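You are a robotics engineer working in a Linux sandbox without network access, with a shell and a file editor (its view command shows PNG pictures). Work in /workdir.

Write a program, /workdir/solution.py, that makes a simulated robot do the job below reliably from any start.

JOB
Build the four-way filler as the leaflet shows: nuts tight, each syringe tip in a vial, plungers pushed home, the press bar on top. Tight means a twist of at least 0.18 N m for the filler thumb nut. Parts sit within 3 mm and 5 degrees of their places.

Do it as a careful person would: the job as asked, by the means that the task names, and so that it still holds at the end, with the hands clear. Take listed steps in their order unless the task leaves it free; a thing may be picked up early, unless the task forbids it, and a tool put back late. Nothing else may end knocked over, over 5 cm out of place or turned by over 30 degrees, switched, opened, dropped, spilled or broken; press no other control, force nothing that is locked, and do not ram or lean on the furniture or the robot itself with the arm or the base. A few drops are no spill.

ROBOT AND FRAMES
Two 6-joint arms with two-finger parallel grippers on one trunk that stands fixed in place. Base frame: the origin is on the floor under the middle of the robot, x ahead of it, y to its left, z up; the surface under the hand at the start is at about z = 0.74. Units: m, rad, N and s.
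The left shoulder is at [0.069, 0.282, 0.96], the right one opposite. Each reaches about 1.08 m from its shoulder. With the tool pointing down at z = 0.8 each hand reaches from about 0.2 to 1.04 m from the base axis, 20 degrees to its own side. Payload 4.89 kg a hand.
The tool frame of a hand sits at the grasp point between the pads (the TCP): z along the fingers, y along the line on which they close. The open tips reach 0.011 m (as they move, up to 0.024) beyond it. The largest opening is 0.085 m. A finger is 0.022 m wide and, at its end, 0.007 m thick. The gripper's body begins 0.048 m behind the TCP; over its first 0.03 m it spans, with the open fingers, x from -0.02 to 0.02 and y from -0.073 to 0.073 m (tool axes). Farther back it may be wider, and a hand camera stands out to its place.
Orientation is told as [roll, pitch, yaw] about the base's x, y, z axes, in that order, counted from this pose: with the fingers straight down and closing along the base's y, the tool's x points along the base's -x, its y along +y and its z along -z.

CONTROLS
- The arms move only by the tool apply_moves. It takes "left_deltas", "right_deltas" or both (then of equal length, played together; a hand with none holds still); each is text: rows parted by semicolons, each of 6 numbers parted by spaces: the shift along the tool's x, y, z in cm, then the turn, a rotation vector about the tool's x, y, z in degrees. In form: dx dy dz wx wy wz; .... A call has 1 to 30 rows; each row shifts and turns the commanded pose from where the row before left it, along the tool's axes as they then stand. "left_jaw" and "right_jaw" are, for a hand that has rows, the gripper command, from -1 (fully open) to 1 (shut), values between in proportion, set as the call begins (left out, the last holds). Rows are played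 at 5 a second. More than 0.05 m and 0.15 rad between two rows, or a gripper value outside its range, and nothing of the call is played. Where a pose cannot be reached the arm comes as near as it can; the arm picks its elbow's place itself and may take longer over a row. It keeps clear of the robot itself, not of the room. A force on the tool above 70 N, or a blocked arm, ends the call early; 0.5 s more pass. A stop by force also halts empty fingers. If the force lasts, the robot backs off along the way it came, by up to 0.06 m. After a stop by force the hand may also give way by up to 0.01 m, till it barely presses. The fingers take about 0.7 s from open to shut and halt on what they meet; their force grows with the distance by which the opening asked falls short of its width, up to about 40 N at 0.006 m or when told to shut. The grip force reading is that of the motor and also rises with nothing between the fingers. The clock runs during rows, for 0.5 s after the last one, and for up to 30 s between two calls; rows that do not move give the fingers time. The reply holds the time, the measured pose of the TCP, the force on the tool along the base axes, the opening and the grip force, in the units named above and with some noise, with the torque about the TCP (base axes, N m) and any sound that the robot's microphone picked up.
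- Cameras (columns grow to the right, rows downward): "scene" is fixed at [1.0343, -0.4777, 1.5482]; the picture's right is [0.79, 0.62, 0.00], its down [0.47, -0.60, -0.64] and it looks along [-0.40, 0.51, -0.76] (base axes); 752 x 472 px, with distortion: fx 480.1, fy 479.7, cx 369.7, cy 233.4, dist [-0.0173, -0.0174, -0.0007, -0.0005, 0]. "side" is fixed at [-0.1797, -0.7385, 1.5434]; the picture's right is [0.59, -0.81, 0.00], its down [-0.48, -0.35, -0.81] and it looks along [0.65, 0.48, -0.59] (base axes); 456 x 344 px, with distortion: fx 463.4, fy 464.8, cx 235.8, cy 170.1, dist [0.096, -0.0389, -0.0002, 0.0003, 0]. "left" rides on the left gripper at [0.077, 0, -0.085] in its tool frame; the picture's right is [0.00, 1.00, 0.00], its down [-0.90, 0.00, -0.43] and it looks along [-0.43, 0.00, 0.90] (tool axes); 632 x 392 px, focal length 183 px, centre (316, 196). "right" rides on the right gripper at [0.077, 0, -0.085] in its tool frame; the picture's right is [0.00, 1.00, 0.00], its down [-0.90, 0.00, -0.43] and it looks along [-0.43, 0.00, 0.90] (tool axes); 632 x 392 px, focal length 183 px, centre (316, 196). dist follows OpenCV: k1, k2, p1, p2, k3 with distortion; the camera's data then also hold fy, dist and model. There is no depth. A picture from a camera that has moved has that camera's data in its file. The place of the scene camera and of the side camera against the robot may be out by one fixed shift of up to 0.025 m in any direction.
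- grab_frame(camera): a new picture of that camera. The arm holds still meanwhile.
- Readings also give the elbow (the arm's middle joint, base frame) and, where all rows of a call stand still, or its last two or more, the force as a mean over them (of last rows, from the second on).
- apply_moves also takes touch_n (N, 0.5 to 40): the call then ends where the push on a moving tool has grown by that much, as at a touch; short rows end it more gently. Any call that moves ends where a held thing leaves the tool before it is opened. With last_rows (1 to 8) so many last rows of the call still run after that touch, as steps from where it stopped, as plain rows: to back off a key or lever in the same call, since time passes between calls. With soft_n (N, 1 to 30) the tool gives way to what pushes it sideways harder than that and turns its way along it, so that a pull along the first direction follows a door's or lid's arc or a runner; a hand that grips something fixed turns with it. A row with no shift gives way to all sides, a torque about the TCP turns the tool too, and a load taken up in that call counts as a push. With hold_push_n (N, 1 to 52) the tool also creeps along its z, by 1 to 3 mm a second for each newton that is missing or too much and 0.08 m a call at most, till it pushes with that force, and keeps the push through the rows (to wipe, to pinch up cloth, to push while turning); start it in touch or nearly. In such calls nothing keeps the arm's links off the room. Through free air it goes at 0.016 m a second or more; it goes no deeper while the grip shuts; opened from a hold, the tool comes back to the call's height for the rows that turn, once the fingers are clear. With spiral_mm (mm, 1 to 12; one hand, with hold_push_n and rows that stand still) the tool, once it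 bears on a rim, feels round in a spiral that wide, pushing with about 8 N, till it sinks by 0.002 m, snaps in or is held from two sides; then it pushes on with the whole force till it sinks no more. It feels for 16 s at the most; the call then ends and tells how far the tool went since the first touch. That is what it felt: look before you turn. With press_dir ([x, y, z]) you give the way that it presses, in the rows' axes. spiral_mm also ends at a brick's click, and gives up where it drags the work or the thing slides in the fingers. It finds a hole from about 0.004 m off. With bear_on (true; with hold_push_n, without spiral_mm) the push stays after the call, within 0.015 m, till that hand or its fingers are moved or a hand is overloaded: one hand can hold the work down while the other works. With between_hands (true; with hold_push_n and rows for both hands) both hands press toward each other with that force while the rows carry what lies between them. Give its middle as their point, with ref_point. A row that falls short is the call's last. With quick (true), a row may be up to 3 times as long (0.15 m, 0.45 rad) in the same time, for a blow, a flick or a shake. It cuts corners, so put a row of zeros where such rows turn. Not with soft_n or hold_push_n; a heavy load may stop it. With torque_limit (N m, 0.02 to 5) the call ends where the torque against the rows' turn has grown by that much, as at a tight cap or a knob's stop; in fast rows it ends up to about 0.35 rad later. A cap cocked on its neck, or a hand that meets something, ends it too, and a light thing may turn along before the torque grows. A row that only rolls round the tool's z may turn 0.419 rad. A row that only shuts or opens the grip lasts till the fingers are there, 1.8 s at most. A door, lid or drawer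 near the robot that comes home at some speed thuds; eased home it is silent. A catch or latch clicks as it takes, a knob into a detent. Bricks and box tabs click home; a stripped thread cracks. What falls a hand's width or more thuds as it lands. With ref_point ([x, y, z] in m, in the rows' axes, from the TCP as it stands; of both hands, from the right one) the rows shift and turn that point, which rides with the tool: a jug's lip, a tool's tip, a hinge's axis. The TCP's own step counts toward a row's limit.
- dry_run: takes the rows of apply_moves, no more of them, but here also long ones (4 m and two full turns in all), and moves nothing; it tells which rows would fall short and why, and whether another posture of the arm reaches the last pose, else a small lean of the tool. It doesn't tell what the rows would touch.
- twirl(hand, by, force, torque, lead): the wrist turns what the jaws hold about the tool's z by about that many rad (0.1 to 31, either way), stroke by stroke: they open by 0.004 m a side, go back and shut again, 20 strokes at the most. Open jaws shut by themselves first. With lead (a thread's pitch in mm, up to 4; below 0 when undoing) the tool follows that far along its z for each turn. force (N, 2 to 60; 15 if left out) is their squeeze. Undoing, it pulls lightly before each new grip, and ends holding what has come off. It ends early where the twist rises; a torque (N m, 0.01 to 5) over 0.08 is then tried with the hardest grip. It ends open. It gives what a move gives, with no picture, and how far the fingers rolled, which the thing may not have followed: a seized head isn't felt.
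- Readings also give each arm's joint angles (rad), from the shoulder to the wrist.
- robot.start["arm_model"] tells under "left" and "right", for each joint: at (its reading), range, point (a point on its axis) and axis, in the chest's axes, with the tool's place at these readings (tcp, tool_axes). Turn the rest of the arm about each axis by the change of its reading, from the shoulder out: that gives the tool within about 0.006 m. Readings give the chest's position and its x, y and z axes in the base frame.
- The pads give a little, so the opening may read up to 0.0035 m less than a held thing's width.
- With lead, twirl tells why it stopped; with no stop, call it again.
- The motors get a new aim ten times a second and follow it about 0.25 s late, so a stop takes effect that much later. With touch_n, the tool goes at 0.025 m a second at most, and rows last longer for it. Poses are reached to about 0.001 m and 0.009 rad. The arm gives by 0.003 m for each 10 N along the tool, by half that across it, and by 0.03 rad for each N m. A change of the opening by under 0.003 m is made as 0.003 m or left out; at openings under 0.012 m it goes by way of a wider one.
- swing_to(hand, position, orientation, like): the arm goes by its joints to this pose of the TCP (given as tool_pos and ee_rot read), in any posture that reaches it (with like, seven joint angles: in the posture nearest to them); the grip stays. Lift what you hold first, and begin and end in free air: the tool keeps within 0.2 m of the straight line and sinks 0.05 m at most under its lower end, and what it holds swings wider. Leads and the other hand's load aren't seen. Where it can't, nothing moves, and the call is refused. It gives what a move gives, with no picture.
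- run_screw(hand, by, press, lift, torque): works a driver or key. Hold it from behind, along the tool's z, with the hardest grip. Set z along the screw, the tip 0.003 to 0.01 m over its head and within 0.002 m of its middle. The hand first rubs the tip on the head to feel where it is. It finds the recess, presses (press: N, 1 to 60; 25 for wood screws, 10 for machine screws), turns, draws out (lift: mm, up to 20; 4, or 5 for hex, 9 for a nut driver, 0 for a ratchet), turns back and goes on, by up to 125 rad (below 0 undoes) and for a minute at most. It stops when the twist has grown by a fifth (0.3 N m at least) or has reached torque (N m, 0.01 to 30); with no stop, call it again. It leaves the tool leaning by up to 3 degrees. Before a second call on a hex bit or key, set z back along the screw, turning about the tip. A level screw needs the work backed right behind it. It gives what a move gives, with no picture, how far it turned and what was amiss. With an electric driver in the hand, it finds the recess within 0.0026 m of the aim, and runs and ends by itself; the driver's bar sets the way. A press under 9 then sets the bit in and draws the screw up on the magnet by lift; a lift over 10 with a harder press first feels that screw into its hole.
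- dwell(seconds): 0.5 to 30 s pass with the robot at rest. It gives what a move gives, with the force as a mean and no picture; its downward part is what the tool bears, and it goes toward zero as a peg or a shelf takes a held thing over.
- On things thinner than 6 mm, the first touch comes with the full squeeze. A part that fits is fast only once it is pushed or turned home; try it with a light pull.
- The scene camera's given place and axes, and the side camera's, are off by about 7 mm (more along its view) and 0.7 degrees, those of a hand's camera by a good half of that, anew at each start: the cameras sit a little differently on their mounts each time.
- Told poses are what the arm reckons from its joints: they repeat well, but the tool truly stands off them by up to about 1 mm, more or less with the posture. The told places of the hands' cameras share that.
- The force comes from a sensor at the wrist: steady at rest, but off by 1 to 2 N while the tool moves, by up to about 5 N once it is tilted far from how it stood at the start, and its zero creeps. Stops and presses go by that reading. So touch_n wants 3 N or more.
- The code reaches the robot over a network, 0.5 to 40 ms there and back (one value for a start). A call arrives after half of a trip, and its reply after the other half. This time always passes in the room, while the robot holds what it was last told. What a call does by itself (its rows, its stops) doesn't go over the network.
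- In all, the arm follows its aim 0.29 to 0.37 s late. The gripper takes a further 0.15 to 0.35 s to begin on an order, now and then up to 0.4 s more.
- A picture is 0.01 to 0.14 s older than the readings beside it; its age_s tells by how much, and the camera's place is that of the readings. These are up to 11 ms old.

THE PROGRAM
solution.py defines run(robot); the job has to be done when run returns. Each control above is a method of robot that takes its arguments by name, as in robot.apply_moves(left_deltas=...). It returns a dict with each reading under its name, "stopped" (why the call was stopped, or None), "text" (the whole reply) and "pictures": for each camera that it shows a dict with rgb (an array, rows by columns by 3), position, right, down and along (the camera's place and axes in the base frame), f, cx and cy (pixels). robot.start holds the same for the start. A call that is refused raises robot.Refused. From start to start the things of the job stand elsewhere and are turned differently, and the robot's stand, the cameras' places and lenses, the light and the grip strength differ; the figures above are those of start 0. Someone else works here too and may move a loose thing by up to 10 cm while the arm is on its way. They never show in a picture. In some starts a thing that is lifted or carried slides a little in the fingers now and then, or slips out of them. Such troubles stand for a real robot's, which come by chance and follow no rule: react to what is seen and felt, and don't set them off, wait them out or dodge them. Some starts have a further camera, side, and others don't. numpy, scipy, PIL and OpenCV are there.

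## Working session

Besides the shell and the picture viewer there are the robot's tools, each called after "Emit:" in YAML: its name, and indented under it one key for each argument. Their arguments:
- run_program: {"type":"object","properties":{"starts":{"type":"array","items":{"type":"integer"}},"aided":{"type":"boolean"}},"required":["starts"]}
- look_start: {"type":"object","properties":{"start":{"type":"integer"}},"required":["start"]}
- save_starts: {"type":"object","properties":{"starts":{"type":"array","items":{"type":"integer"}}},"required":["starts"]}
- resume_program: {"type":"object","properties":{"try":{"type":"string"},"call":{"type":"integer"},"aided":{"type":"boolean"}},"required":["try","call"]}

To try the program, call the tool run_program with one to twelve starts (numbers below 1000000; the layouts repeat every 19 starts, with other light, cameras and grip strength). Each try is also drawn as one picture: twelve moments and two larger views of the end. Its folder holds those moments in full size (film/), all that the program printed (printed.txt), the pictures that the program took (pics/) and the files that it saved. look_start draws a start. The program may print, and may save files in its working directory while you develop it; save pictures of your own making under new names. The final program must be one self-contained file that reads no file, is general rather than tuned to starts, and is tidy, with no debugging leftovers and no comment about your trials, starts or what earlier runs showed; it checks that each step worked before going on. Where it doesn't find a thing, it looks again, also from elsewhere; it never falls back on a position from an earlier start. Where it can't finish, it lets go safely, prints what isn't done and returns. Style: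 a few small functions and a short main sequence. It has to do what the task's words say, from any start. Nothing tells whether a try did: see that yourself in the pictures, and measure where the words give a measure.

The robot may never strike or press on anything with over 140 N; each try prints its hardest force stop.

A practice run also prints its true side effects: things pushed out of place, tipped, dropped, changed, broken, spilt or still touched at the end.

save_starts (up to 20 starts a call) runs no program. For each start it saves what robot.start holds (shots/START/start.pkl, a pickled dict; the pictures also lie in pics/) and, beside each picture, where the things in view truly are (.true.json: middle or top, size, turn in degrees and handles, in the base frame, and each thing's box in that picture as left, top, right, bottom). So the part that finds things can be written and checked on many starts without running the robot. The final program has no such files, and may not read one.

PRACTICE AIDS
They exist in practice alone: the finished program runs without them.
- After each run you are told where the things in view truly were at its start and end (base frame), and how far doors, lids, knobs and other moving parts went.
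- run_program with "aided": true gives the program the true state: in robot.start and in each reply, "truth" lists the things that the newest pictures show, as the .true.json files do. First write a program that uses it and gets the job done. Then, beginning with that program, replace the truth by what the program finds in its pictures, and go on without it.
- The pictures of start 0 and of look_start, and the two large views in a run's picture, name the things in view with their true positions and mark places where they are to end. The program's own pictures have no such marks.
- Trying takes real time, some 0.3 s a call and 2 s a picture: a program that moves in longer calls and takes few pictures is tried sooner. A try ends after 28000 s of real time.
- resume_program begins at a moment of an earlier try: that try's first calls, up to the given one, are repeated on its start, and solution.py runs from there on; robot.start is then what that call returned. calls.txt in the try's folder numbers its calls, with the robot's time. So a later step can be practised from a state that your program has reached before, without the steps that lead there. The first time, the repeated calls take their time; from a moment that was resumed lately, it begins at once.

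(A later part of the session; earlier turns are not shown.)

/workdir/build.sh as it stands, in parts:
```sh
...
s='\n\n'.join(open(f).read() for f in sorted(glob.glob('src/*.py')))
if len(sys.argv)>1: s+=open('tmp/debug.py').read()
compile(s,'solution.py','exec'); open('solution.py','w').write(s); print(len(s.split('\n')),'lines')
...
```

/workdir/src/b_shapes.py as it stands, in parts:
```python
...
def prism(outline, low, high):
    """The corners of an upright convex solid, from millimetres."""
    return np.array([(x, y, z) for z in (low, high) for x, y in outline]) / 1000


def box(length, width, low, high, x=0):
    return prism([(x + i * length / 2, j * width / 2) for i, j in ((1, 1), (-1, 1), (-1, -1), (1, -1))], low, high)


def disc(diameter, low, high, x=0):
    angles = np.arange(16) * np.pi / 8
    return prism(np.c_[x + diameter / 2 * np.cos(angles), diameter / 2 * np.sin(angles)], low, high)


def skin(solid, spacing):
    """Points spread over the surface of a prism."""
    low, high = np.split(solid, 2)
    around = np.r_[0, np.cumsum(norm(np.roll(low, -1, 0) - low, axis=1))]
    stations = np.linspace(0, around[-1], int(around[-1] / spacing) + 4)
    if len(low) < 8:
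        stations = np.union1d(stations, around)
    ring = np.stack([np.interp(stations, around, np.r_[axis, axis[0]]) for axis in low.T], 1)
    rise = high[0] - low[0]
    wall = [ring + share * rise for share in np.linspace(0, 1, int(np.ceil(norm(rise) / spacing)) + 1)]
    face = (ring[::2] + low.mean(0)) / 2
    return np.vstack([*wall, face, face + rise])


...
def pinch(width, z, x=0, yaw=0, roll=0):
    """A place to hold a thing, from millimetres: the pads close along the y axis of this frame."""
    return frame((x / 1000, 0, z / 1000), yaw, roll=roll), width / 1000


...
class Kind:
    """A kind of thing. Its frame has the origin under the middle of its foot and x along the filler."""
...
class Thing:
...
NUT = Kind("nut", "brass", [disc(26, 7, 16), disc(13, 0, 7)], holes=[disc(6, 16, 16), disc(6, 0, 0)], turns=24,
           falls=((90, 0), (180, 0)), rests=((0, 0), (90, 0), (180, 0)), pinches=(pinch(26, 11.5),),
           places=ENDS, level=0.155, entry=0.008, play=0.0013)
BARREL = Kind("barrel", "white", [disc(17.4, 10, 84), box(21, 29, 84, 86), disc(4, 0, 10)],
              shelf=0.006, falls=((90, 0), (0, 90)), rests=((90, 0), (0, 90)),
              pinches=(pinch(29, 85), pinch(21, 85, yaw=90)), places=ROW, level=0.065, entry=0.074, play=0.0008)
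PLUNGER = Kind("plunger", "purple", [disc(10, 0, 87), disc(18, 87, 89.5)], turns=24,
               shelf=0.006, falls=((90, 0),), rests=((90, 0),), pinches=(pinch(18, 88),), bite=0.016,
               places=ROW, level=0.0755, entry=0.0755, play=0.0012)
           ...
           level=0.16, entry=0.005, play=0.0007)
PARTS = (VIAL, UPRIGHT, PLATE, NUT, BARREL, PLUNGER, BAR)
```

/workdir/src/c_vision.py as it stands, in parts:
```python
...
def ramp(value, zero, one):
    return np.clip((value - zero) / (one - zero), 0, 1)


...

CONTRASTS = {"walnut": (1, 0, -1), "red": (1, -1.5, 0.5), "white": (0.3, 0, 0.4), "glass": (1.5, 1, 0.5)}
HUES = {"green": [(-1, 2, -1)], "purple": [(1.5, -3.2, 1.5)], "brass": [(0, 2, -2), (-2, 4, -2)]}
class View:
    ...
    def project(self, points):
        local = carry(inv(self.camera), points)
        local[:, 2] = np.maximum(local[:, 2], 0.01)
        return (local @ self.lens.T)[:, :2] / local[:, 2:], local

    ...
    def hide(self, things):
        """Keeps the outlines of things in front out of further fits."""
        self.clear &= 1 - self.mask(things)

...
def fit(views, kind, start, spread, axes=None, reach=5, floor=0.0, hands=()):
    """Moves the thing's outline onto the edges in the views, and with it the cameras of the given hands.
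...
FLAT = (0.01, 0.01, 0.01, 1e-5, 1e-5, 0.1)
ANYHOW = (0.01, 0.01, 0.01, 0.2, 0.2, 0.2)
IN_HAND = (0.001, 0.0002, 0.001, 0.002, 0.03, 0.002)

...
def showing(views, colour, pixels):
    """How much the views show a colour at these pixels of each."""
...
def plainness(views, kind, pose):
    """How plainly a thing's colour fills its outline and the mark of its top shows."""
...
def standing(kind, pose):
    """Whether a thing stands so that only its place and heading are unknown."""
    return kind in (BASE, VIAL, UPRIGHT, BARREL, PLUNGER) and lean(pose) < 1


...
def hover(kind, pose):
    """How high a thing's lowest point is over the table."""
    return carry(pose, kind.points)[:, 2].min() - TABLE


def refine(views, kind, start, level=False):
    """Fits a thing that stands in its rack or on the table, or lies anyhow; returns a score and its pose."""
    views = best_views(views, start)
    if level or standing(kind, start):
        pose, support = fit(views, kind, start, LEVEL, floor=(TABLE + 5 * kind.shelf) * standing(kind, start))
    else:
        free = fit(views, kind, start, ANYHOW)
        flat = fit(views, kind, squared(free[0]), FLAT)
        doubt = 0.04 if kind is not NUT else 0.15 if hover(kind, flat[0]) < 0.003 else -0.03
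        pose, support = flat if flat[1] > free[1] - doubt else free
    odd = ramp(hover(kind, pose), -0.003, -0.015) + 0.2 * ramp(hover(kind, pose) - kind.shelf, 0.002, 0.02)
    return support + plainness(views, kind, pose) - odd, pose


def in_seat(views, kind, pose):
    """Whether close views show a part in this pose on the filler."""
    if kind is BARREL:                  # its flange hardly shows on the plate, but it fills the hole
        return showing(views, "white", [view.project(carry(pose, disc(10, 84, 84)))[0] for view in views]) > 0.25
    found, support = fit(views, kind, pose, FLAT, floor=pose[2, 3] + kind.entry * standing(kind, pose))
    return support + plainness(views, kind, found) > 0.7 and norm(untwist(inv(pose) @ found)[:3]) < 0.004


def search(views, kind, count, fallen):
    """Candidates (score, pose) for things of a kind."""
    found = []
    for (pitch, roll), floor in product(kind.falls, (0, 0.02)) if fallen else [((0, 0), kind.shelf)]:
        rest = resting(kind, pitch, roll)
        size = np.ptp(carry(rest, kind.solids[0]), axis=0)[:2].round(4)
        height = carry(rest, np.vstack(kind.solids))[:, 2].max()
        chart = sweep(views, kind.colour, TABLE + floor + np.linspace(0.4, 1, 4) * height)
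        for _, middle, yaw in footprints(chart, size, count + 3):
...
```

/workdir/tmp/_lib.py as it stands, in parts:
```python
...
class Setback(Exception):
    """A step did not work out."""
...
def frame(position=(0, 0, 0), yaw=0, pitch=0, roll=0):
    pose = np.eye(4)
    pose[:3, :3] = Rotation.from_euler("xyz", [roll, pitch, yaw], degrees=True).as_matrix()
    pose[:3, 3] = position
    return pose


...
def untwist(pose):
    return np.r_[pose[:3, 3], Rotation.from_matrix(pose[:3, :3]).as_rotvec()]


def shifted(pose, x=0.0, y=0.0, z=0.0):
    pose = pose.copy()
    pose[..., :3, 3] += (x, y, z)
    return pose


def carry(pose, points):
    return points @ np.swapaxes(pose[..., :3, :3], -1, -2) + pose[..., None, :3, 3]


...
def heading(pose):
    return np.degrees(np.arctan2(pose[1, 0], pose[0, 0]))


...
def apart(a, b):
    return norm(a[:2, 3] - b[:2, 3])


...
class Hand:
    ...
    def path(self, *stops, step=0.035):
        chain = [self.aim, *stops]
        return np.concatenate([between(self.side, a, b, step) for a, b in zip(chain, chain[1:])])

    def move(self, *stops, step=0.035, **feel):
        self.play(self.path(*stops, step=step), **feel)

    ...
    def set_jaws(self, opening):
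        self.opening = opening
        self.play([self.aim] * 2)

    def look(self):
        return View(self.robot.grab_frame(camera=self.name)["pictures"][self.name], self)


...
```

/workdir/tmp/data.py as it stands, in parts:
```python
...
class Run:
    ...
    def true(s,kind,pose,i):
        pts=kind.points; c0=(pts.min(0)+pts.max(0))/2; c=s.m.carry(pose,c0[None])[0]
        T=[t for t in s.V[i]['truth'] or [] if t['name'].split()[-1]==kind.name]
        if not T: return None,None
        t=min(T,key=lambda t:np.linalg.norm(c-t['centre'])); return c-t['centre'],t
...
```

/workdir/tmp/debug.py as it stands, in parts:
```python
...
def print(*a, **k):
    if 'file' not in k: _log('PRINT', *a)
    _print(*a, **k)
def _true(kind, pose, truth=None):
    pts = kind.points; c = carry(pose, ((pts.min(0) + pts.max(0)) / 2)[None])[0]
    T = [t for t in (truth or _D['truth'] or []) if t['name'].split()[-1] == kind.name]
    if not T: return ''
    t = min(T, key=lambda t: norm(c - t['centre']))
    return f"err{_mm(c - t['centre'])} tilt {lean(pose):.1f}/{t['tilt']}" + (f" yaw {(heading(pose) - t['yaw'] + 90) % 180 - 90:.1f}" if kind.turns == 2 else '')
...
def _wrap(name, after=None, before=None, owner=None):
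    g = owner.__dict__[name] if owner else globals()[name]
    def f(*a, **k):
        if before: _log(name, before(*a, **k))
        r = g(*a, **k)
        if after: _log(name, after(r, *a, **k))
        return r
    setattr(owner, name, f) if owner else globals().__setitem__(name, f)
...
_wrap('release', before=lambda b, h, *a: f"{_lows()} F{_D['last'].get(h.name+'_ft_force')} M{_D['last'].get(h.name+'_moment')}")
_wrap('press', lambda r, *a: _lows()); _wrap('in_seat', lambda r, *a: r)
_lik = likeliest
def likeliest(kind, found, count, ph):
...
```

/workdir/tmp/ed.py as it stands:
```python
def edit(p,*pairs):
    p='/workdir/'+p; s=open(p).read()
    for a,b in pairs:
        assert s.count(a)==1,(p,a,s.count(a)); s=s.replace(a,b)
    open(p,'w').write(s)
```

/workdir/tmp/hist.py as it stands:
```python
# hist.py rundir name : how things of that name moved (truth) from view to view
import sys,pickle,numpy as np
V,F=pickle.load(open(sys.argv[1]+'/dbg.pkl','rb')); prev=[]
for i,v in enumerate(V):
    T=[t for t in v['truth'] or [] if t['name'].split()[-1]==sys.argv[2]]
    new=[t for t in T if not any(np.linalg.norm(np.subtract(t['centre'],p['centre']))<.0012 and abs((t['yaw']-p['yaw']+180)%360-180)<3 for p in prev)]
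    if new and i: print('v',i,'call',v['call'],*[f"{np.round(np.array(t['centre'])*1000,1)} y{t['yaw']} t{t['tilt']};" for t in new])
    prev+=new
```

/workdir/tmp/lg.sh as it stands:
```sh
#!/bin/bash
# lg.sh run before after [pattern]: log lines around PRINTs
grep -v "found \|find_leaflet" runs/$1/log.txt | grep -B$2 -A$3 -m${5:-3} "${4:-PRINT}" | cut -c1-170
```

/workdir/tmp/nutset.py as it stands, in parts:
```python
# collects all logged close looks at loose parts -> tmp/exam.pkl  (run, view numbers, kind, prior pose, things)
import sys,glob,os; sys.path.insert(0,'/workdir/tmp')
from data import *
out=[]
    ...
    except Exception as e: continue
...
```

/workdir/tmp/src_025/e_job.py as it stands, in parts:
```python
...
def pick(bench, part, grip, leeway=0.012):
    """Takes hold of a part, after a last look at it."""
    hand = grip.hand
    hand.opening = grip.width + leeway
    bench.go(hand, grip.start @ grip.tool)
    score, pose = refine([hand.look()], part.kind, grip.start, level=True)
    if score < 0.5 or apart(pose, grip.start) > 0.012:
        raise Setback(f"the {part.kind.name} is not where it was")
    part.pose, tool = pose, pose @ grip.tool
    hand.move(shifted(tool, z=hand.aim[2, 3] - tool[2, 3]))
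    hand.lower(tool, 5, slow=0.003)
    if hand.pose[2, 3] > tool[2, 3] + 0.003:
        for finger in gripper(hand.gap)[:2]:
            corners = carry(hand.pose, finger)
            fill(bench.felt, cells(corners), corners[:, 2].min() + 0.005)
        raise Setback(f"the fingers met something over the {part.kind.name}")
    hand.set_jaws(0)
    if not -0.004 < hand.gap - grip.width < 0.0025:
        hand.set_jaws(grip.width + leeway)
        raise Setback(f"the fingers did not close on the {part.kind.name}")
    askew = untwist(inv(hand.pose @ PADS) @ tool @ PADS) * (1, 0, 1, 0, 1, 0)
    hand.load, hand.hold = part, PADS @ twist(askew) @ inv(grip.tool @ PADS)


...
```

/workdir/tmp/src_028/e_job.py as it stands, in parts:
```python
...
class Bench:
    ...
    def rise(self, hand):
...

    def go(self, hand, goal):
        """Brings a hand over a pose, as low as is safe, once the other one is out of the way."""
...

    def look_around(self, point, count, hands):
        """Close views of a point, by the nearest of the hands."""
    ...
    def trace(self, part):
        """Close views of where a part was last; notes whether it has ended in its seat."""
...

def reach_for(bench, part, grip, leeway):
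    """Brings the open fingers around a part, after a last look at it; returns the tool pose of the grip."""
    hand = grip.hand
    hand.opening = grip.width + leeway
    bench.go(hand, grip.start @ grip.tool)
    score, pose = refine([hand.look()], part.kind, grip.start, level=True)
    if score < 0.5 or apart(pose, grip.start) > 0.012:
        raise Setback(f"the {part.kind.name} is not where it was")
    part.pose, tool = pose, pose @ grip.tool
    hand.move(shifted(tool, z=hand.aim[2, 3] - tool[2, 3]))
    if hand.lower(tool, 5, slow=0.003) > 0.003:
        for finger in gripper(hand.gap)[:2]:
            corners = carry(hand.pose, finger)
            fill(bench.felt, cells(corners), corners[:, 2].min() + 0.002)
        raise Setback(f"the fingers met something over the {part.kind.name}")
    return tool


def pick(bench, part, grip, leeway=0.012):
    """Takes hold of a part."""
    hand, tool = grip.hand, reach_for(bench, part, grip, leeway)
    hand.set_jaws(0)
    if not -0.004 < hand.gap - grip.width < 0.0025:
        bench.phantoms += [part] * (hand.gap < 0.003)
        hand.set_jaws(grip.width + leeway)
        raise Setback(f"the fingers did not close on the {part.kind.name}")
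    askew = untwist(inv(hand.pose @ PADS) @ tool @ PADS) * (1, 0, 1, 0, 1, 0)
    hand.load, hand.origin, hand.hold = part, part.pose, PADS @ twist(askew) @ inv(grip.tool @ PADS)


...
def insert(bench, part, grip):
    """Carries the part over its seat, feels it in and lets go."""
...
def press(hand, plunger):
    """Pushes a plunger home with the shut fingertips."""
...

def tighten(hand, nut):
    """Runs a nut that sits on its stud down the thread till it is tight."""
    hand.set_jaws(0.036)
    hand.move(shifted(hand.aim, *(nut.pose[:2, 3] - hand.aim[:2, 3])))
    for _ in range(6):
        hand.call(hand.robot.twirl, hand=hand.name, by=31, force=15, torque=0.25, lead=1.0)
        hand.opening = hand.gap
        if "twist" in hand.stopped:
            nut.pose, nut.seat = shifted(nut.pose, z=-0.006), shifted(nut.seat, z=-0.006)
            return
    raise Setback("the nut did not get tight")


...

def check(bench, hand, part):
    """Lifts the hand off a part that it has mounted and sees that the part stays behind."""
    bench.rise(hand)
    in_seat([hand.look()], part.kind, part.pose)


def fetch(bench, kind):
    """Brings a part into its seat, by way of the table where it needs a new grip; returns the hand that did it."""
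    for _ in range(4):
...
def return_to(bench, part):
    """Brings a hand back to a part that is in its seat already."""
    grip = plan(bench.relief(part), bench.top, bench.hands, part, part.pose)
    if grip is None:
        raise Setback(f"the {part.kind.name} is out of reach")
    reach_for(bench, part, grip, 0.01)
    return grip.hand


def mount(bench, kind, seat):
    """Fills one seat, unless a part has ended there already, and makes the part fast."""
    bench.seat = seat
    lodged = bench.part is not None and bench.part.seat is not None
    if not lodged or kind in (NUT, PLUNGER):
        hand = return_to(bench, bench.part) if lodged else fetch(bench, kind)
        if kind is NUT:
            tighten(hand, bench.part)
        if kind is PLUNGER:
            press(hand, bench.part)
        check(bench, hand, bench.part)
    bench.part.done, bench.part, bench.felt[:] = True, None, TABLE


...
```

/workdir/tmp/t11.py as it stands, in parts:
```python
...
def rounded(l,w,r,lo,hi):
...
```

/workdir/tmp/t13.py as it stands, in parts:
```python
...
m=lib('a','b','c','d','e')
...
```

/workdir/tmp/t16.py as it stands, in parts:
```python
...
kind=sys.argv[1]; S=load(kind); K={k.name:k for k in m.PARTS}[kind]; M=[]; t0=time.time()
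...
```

```bash
cd /workdir && tmp/lg.sh 028_start5 7 14 PRINT 2 | grep -v "identify" | cut -c1-160; python3 tmp/hist.py runs/028_start5 vial; python3 tmp/hist.py runs/028_start5 plate; python3 tmp/stats.py 028
```

```text
 156   357 mount ======== vial 60
 156   357 plan left w18 tilt 15/15 seated True short 0 from[823.1 261.9 740. ] lean 0 to[ 841.5 -100.1  746. ]
 159   366   fit reach_for vial v41 sup 0.55 pl 0.35 moved[ 1.2 -3.2 -0. ] err[ 1.3 -4.3  0. ] tilt 0.0/0
 162   372 pick gap 17.6 off[-0.6  0.  -0.5]
 164   378   fit see_load vial v42 sup 0.71 pl 0.81 moved[-0.5  0.3  0.4] err[ 3.9 -2.7  0.2] tilt 1.0/0
 164   378   fit track_base base v42 sup 0.98 pl 0.64 moved[-0.2 -0.3 -0. ] err[-0.7 -0.2 -0. ] tilt 0.0/0 yaw 0.1
 275   557   peck 55 4.2! 4.0! 4.3! .. 4.2! 4.1! 4.1!
 275   557 PRINT Setback: the vial did not go into its seat
 277   563   fit see_load vial v43 sup 0.62 pl 0.68 moved[-0.1  1.1 -1.4] err[ 1.6 -4.  -1.4] tilt 1.4/1
 279   571 release 4.8! F[0.8, -0.4, -0.1] M[0.03, 0.06, 0.0]
 328   660   fit find vial v51 sup 0.69 pl 0.58 moved[-1.1  4.4 -0. ] err[ 0.5 -0.6 -0.2] tilt 0.3/0
 328   660 mount ======== vial 60
 328   660 plan left w18 tilt 15/15 seated True short 0 from[822.5 263.5 739.8] lean 0 to[ 841.4 -100.2  746. ]
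 332   696   fit reach_for vial v65 sup 0.68 pl 0.16 moved[-0.   0.8 -0. ] err[ 0.5  0.2 -0.2] tilt 0.3/0
 335   702 pick gap 18.0 off[-0.9  0.  -1.4]
 337   708   fit see_load vial v66 sup 0.72 pl 0.67 moved[ 1.3 -0.3  1.5] err[ 0.2 -1.   0.6] tilt 1.9/0
 337   708   fit track_base base v66 sup 0.99 pl 0.62 moved[ 0.2  0.2 -0. ] err[-0.4  0.1 -0. ] tilt 0.0/0 yaw 0.1
 340   717   peck 1 0.1 ..
 340   717   in at [0. 0. 0.]
 341   718 release 18.6! F[0.7, 0.2, 0.6] M[-0.07, -0.02, 0.01]
 344   721   fit in_seat vial v67 sup 0.59 pl 0.08 moved[-0.7  0.   0.1] err[-1.2 -0.1  0.1] tilt 0.0/0
 344   721 in_seat False
--
 376   798 mount ======== plate 0
 384   821   fit examine plate v76 sup 0.94 pl 0.84 moved[-0.6  0.6  0.1] err[-0.3  0.4 -0.1] tilt 0.2/0 yaw 0.1
 384   821   fit examine plate v76 sup 0.94 pl 0.84 moved[ 0. -0.  0.] err[-0.3  0.4 -0.1] tilt 0.0/0 yaw 0.1
 384   821 plan right w44 tilt 0/0 seated True short 0 from[ 801.7 -459.6  755.9] lean 0 to[788.5 -72.6 881. ]
 386   825   fit reach_for plate v77 sup 0.99 pl 0.87 moved[ 0.1 -0.  -0. ] err[-0.2  0.3 -0.1] tilt 0.0/0 yaw 0.0
 389   831 pick gap 44.0 off[ 0.3  0.  -0.1]
 390   833   * apply_moves stopped in row 5 (right hand): the held thing left the tool; the commanded pose is now the measured one [ 801.7 -451.7  810.8]
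 390   833 PRINT Setback: the plate slipped out of the fingers
 439   929   fit find plate v94 sup 0.95 pl 0.86 moved[ 2.3 -9.8 15.8] err[ 0.   0.3 -0.1] tilt 0.4/0 yaw 0.1
 439   929   fit find plate v94 sup 0.95 pl 0.86 moved[ 0. -0.  0.] err[ 0.   0.3 -0.1] tilt 0.0/0 yaw 0.1
 439   929 mount ======== plate 0
 446   963   fit examine plate v101 sup 0.96 pl 0.84 moved[-0.2  0.3 -0. ] err[-0.2  0.6 -0.1] tilt 0.1/0 yaw 0.2
 446   963   fit examine plate v101 sup 0.96 pl 0.84 moved[ 0. -0.  0.] err[-0.2  0.6 -0.1] tilt 0.0/0 yaw 0.2
 446   963 plan right w44 tilt 0/0 seated True short 0 from[ 803.8 -461.4  755.9] lean 0 to[788.5 -72.6 881. ]
 448   967   fit reach_for plate v102 sup 1.00 pl 0.87 moved[ 0.2 -0.  -0. ] err[ 0.1  0.5 -0.1] tilt 0.0/0 yaw 0.1
 451   972 pick gap 44.0 off[-0.1  0.  -0.5]
 454   980   fit see_load plate v103 sup 0.95 pl 0.82 moved[-0.3  0.   0.8] err[-0.6  0.6  0.5] tilt 0.7/1 yaw 0.4
 456   985   peck 1 -0.6 ..
 456   985   in at [0. 0. 0.]
 457   988 release 6.8! F[0.1, -0.8, 1.9] M[0.13, 0.22, 0.05]
 460   991   fit in_seat plate v104 sup 0.98 pl 0.84 moved[-0.1  0.   0. ] err[-0.6  0.4 -0. ] tilt 0.0/0 yaw -0.1
 460   991 in_seat True
v 33 call 92 [733. -46. 838.] y60.0 t0;
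v 34 call 103 [733. -47. 779.] y64.0 t0;
v 36 call 110 [768. -63. 839.] y91.0 t0;
v 37 call 141 [769. -64. 779.] y91.0 t0;
v 39 call 149 [806. -82. 838.] y136.0 t0;
v 40 call 156 [806. -82. 779.] y136.0 t0;
v 42 call 164 [837. -97. 838.] y156.0 t0;
v 43 call 277 [822. 264. 839.] y109.0 t1;
v 44 call 285 [822. 264. 773.] y109.0 t0;
v 66 call 337 [843. -99. 837.] y159.0 t0;
v 67 call 344 [ 842. -100.  779.] y154.0 t0;
v 78 call 395 [ 804. -462.  760.] y-81.0 t0;
v 103 call 454 [788. -73. 923.] y154.0 t1;
v 104 call 460 [789. -73. 885.] y154.0 t0;
vial see_load 0.9>1.0/5.4>4.7 track_base 0.4>0.5/1.3>1.1 in_seat 0.7>1.6/1.2>10.1 pecks [1, 1, 1, 1, 1, 3, 4, 5, 11, 55] 55
upright see_load 0.6>0.5/1.4>1.1 track_base 0.5>1.2/1.4>2.5 in_seat 1.0>1.8/1.7>4.0 pecks [1, 1, 1, 1, 2, 2, 3, 3, 5] 18
plate see_load 0.4>0.5/1.0>0.9 in_seat 0.6>0.7/1.7>1.1 pecks [1, 1, 1, 1, 1, 1, 1, 1, 1] 1
nut see_load 0.8>0.6/8.2>6.5 track_base 0.6>0.5/1.7>1.3 in_seat 0.7>1.8/1.8>3.5 pecks [1, 1, 1, 1, 1, 1, 1, 1, 1] 1
barrel see_load 0.7>0.7/1.9>3.4 track_base 0.5>0.5/1.0>1.2 pecks [1, 1, 1, 1, 1, 1, 1, 1, 2] 2
plunger track_base 0.4>0.5/1.2>1.3 see_load 1.2>0.7/3.9>1.4 in_seat 0.7>2.2/1.3>7.1 pecks [1, 1, 1, 1, 1, 1, 1, 2, 3] 12
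bar see_load 1.0>0.7/2.0>3.3 in_seat 0.9>0.5/1.7>1.3 track_base 0.6>0.8/1.2>1.3 pecks [1, 1, 1, 1, 1, 1, 1, 3, 20] 20
```

```bash
cd /workdir && python3 - <<'E'
import sys; sys.path.insert(0,'tmp')
from ed import edit
edit('src/b_shapes.py',
('''def skin(solid, spacing):''','''def rounded(length, width, low, high):
    angles = (np.arange(16) + 0.5) * np.pi / 8
    ring = np.c_[np.cos(angles), np.sin(angles)]
    return prism(4 * ring + np.sign(ring) * (length / 2 - 4, width / 2 - 4), low, high)


def skin(solid, spacing):'''),
('box(21, 29, 84, 86)','rounded(21, 29, 84, 86)'),
('falls=((90, 0), (180, 0)), rests=((0, 0), (90, 0), (180, 0)), pinches=(pinch(26','falls=((45, 0), (90, 0), (180, 0)), rests=((0, 0), (90, 0), (180, 0)), pinches=(pinch(26'),
('''PARTS = (''','''FLANGE = Kind("flange", "milky", [rounded(21, 29, 86, 86)])
THUMB = Kind("thumb rest", "purple", [disc(10, 86, 98), disc(18, 98, 100)])
PARTS = ('''))
edit('src/c_vision.py',
('''"white": (0.3, 0, 0.4), "glass": (1.5, 1, 0.5)}''','''"white": (0.3, 0, 0.4), "glass": (1.5, 1, 0.5),
             "milky": (-1.3, 0, 2.3)}'''),
('''IN_HAND = (''','''SEATED = (0.001, 0.001, 1e-5, 1e-5, 1e-5, 0.3)
IN_HAND = ('''),
('''0.2 * ramp(hover(kind, pose) - kind.shelf, 0.002, 0.02)''','''0.2 * ramp(hover(kind, pose) - kind.shelf, 0.002, 0.007)'''),
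('''    if kind is BARREL:                  # its flange hardly shows on the plate, but it fills the hole
        return showing(views, "white", [view.project(carry(pose, disc(10, 84, 84)))[0] for view in views]) > 0.25
    found, support = fit(views, kind, pose, FLAT, floor=pose[2, 3] + kind.entry * standing(kind, pose))
    return support + plainness(views, kind, found) > 0.7 and norm(untwist(inv(pose) @ found)[:3]) < 0.004
''','''    if kind is BARREL:
        filled = showing(views, "white", [view.project(carry(pose, disc(10, 84, 84)))[0] for view in views])
        return filled + fit(views, FLANGE, pose, SEATED, reach=4)[1] > 0.45
    found, support = fit(views, kind, pose, FLAT, floor=pose[2, 3] + kind.entry * standing(kind, pose))
    return support > 0.5 and norm(untwist(inv(pose) @ found)[:3]) < 0.004


def flange_turn(views, pose):
    """How far the flange of a filled syringe is turned from this pose of its barrel."""
    for view in views:
        view.hide([Thing(THUMB, pose)])
    fits = [fit(views, FLANGE, pose @ frame(yaw=yaw), SEATED, reach=4) for yaw in range(0, 180, 20)]
    return (heading(inv(pose) @ max(fits, key=lambda one: one[1])[0]) + 90) % 180 - 90
'''))
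edit('src/e_job.py',
('''def reach_for(bench, part, grip, leeway):
    """Brings the open fingers around a part, after a last look at it; returns the tool pose of the grip."""
    hand = grip.hand
    hand.opening = grip.width + leeway
    bench.go(hand, grip.start @ grip.tool)
    score, pose = refine([hand.look()], part.kind, grip.start, level=True)
    if score < 0.5 or apart(pose, grip.start) > 0.012:
        raise Setback(f"the {part.kind.name} is not where it was")
    part.pose, tool = pose, pose @ grip.tool
    hand.move(''','''def descend(bench, hand, part, tool):
    """Lowers the open fingers around a part; notes where they meet something."""
    hand.move('''),
('''over the {part.kind.name}")
    return tool
''','''over the {part.kind.name}")
'''),
('''    """Takes hold of a part."""
    hand, tool = grip.hand, reach_for(bench, part, grip, leeway)
''','''    """Takes hold of a part, after a last look at it."""
    hand = grip.hand
    hand.opening = grip.width + leeway
    bench.go(hand, grip.start @ grip.tool)
    score, pose = refine([hand.look()], part.kind, grip.start, level=True)
    if score < 0.5 or apart(pose, grip.start) > 0.012:
        raise Setback(f"the {part.kind.name} is not where it was")
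    part.pose, tool = pose, pose @ grip.tool
    descend(bench, hand, part, tool)
'''),
('''def check(bench, hand, part):
    """Lifts the hand off a part that it has mounted and sees that the part stays behind."""
    bench.rise(hand)
    in_seat([hand.look()], part.kind, part.pose)
''','''def check(bench, hand, part):
    """Lifts the hand off a part that it has mounted and sees that the part stays behind."""
    bench.rise(hand)
    if not in_seat([hand.look()], part.kind, part.pose):
        bench.trace(part)
    if part.seat is None:
        raise Setback(f"the {part.kind.name} did not stay in its seat")
'''),
('''    reach_for(bench, part, grip, 0.01)
    return grip.hand
''','''    hand, tool = grip.hand, grip.start @ grip.tool
    hand.opening = grip.width + 0.01
    bench.go(hand, tool)
    descend(bench, hand, part, tool)
    return hand


def square(bench, plunger):
    """Turns a syringe by its plunger till the barrel's flange lies across the plate."""
    barrel = shifted(plunger.pose, z=BARREL.level - PLUNGER.level)
    for _ in range(8):
        turn = flange_turn(bench.look_around(Thing(FLANGE, barrel).middle, 2, bench.hands), barrel)
        if abs(turn) < 2.5:
            return
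        hand = return_to(bench, plunger)
        hand.set_jaws(0)
        hand.move(barrel @ frame(yaw=np.clip(-turn, -20, 20)) @ inv(barrel) @ hand.aim, step=0.005)
        hand.set_jaws(0.028)
    print("A syringe is left turned in its hole.")
'''),
('''    lodged = bench.part is not None and bench.part.seat is not None
    if not lodged or kind in (NUT, PLUNGER):
        hand = return_to(bench, bench.part) if lodged else fetch(bench, kind)
        if kind is NUT:
            tighten(hand, bench.part)
        if kind is PLUNGER:
            press(hand, bench.part)
        check(bench, hand, bench.part)
''','''    hand = None if bench.part and bench.part.seat is not None else fetch(bench, kind)
    if kind is NUT:
        tighten(hand or return_to(bench, bench.part), bench.part)
    elif kind is PLUNGER:
        press(hand or return_to(bench, bench.part), bench.part)
        square(bench, bench.part)
    elif hand:
        check(bench, hand, bench.part)
'''))
edit('tmp/debug.py',("_wrap('in_seat', lambda r, *a: r)","_wrap('in_seat', lambda r, *a: r)\n_wrap('flange_turn', lambda r, v, p: f'{r:.1f} true ' + _true(BARREL, p))"))
E
cat > tmp/t18.py <<'E'
from t13 import *
E={}
for s in (0,1,5,6,8,9,12,13,16):
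    R=Run(m,f'runs/028_start{s}')
    for f in R.F:
        if f['who']=='reach_for' and f['kind']=='barrel':
            v=R.view(f['views'][0]); sc,p=m.refine([v],m.BARREL,f['start'],True); e,t=R.true(m.BARREL,p,v.no); e0,_=R.true(m.BARREL,f['pose'],v.no)
            E.setdefault('new',[]).append(((m.heading(p)-t['yaw']+90)%180-90,np.hypot(*e[:2])*1000,sc)); E.setdefault('old',[]).append(((m.heading(f['pose'])-t['yaw']+90)%180-90,np.hypot(*e0[:2])*1000,0))
        if f['who']=='in_seat' and f['kind']=='plunger':
            v=R.view(f['views'][0]); b=m.shifted(f['start'],z=m.BARREL.level-m.PLUNGER.level); e,t=R.true(m.BARREL,b,v.no)
            E.setdefault('seat',[]).append(((m.heading(b)+m.flange_turn([v],b)-t['yaw']+90)%180-90,0,0))
for k,r in E.items(): print(k,np.percentile(np.abs(r),[0,50,90,100],axis=0).T.round(1).tolist())
E
python3 tmp/t18.py; python3 tmp/t16.py nut | awk '{print}' | tail -22
```

```text
new [[0.0, 0.7, 1.7, 4.7], [0.1, 0.8, 1.2, 1.4], [1.2, 1.5, 1.6, 1.7]]
old [[0.0, 0.7, 2.4, 6.3], [0.2, 0.7, 1.2, 1.6], [0.0, 0.0, 0.0, 0.0]]
seat [[0.1, 0.6, 2.4, 43.8], [0.0, 0.0, 0.0, 0.0], [0.0, 0.0, 0.0, 0.0]]
0 024_start18 52 score 1.13 lean 0/0 err [-0.2  0.2 -1.2] next 1.08 L165
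1 024_start18 58 score 0.99 lean 0/0 err [-0.5 -1.2 -2.1] next 0.97 L170
10 025_start18 50 score 1.36 lean 90/90 err [-0.   0.4  0.4] next 0.86 L90
25 025_start9 50 score 1.29 lean 20/20 err [-0.  -0.1 -0. ] next 0.87 L110
26 025_start9 75 score 1.30 lean 20/20 err [ 0.  -0.2 -0.2] next 1.01 L164
27 025_start9 100 score 1.37 lean 20/20 err [ 0.2 -0.2 -0.2] next 1.02 L164
28 025_start9 125 score 1.35 lean 22/20 err [ 0.1 -0.1 -0.2] next 1.00 L114
29 025_start9 150 score 1.38 lean 21/21 err [ 0.1 -0.1 -0.4] next 0.91 L100
30 025_start9 175 score 1.36 lean 21/21 err [ 0.2 -0.1 -0.2] next 0.98 L110
31 025_start9 200 score 1.38 lean 22/21 err [ 0.3 -0.1  0. ] next 1.05 L164
32 025_start9 225 score 1.40 lean 21/21 err [-0.7  0.  -0.4] next 0.90 L105
33 028_start0 52 score 1.04 lean 0/0 err [-0.5  0.3  0.6] next 0.95 L170
34 028_start0 77 score 1.06 lean 0/0 err [-0.4  0.4  0.5] next 0.96 L168
35 028_start0 107 score 1.18 lean 90/90 err [0.4 0.2 0.1] next 0.85 L90
47 028_start16 58 score 0.94 lean 0/0 err [-0.   0.6  0.8] next 0.84 L162
54 028_start6 67 score 1.27 lean 90/90 err [-0.5  0.2  0.4] next 0.91 L45
55 028_start6 72 score 1.26 lean 0/0 err [-1.1  0.6 -0.2] next 1.13 L166
56 028_start8 60 score 1.31 lean 90/90 err [-0.3 -0.1  0.1] next 0.92 L90
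57 028_start8 65 score 1.17 lean 0/0 err [-0.4 -0.1 -0.4] next 1.03 L170
60 028_start9 58 score 1.33 lean 21/20 err [ 0.  -0.2 -0.1] next 1.01 L162
61 028_start9 83 score 1.35 lean 22/20 err [ 0.1 -0.2 -0.3] next 1.02 L61
62 [0.025 0.143 0.275] 5.403023665951144
```

```bash
cd /workdir && python3 - <<'E'
import sys; sys.path.insert(0,'tmp')
from ed import edit
edit('src/e_job.py',
('''        hand.set_jaws(0.028)
    print(''','''        hand.set_jaws(0.028)
        bench.rise(hand)
    print('''),
('''    if kind is NUT:
        tighten(hand or return_to(bench, bench.part), bench.part)
''','''    if kind is NUT:
        tighten(bench, hand or return_to(bench, bench.part), bench.part)
'''),
('def tighten(hand, nut):','def tighten(bench, hand, nut):'),
('''shifted(nut.seat, z=-0.006)
            return
''','''shifted(nut.seat, z=-0.006)
            return bench.rise(hand)
'''))
E
./build.sh debug
```

```text
1419 lines
```

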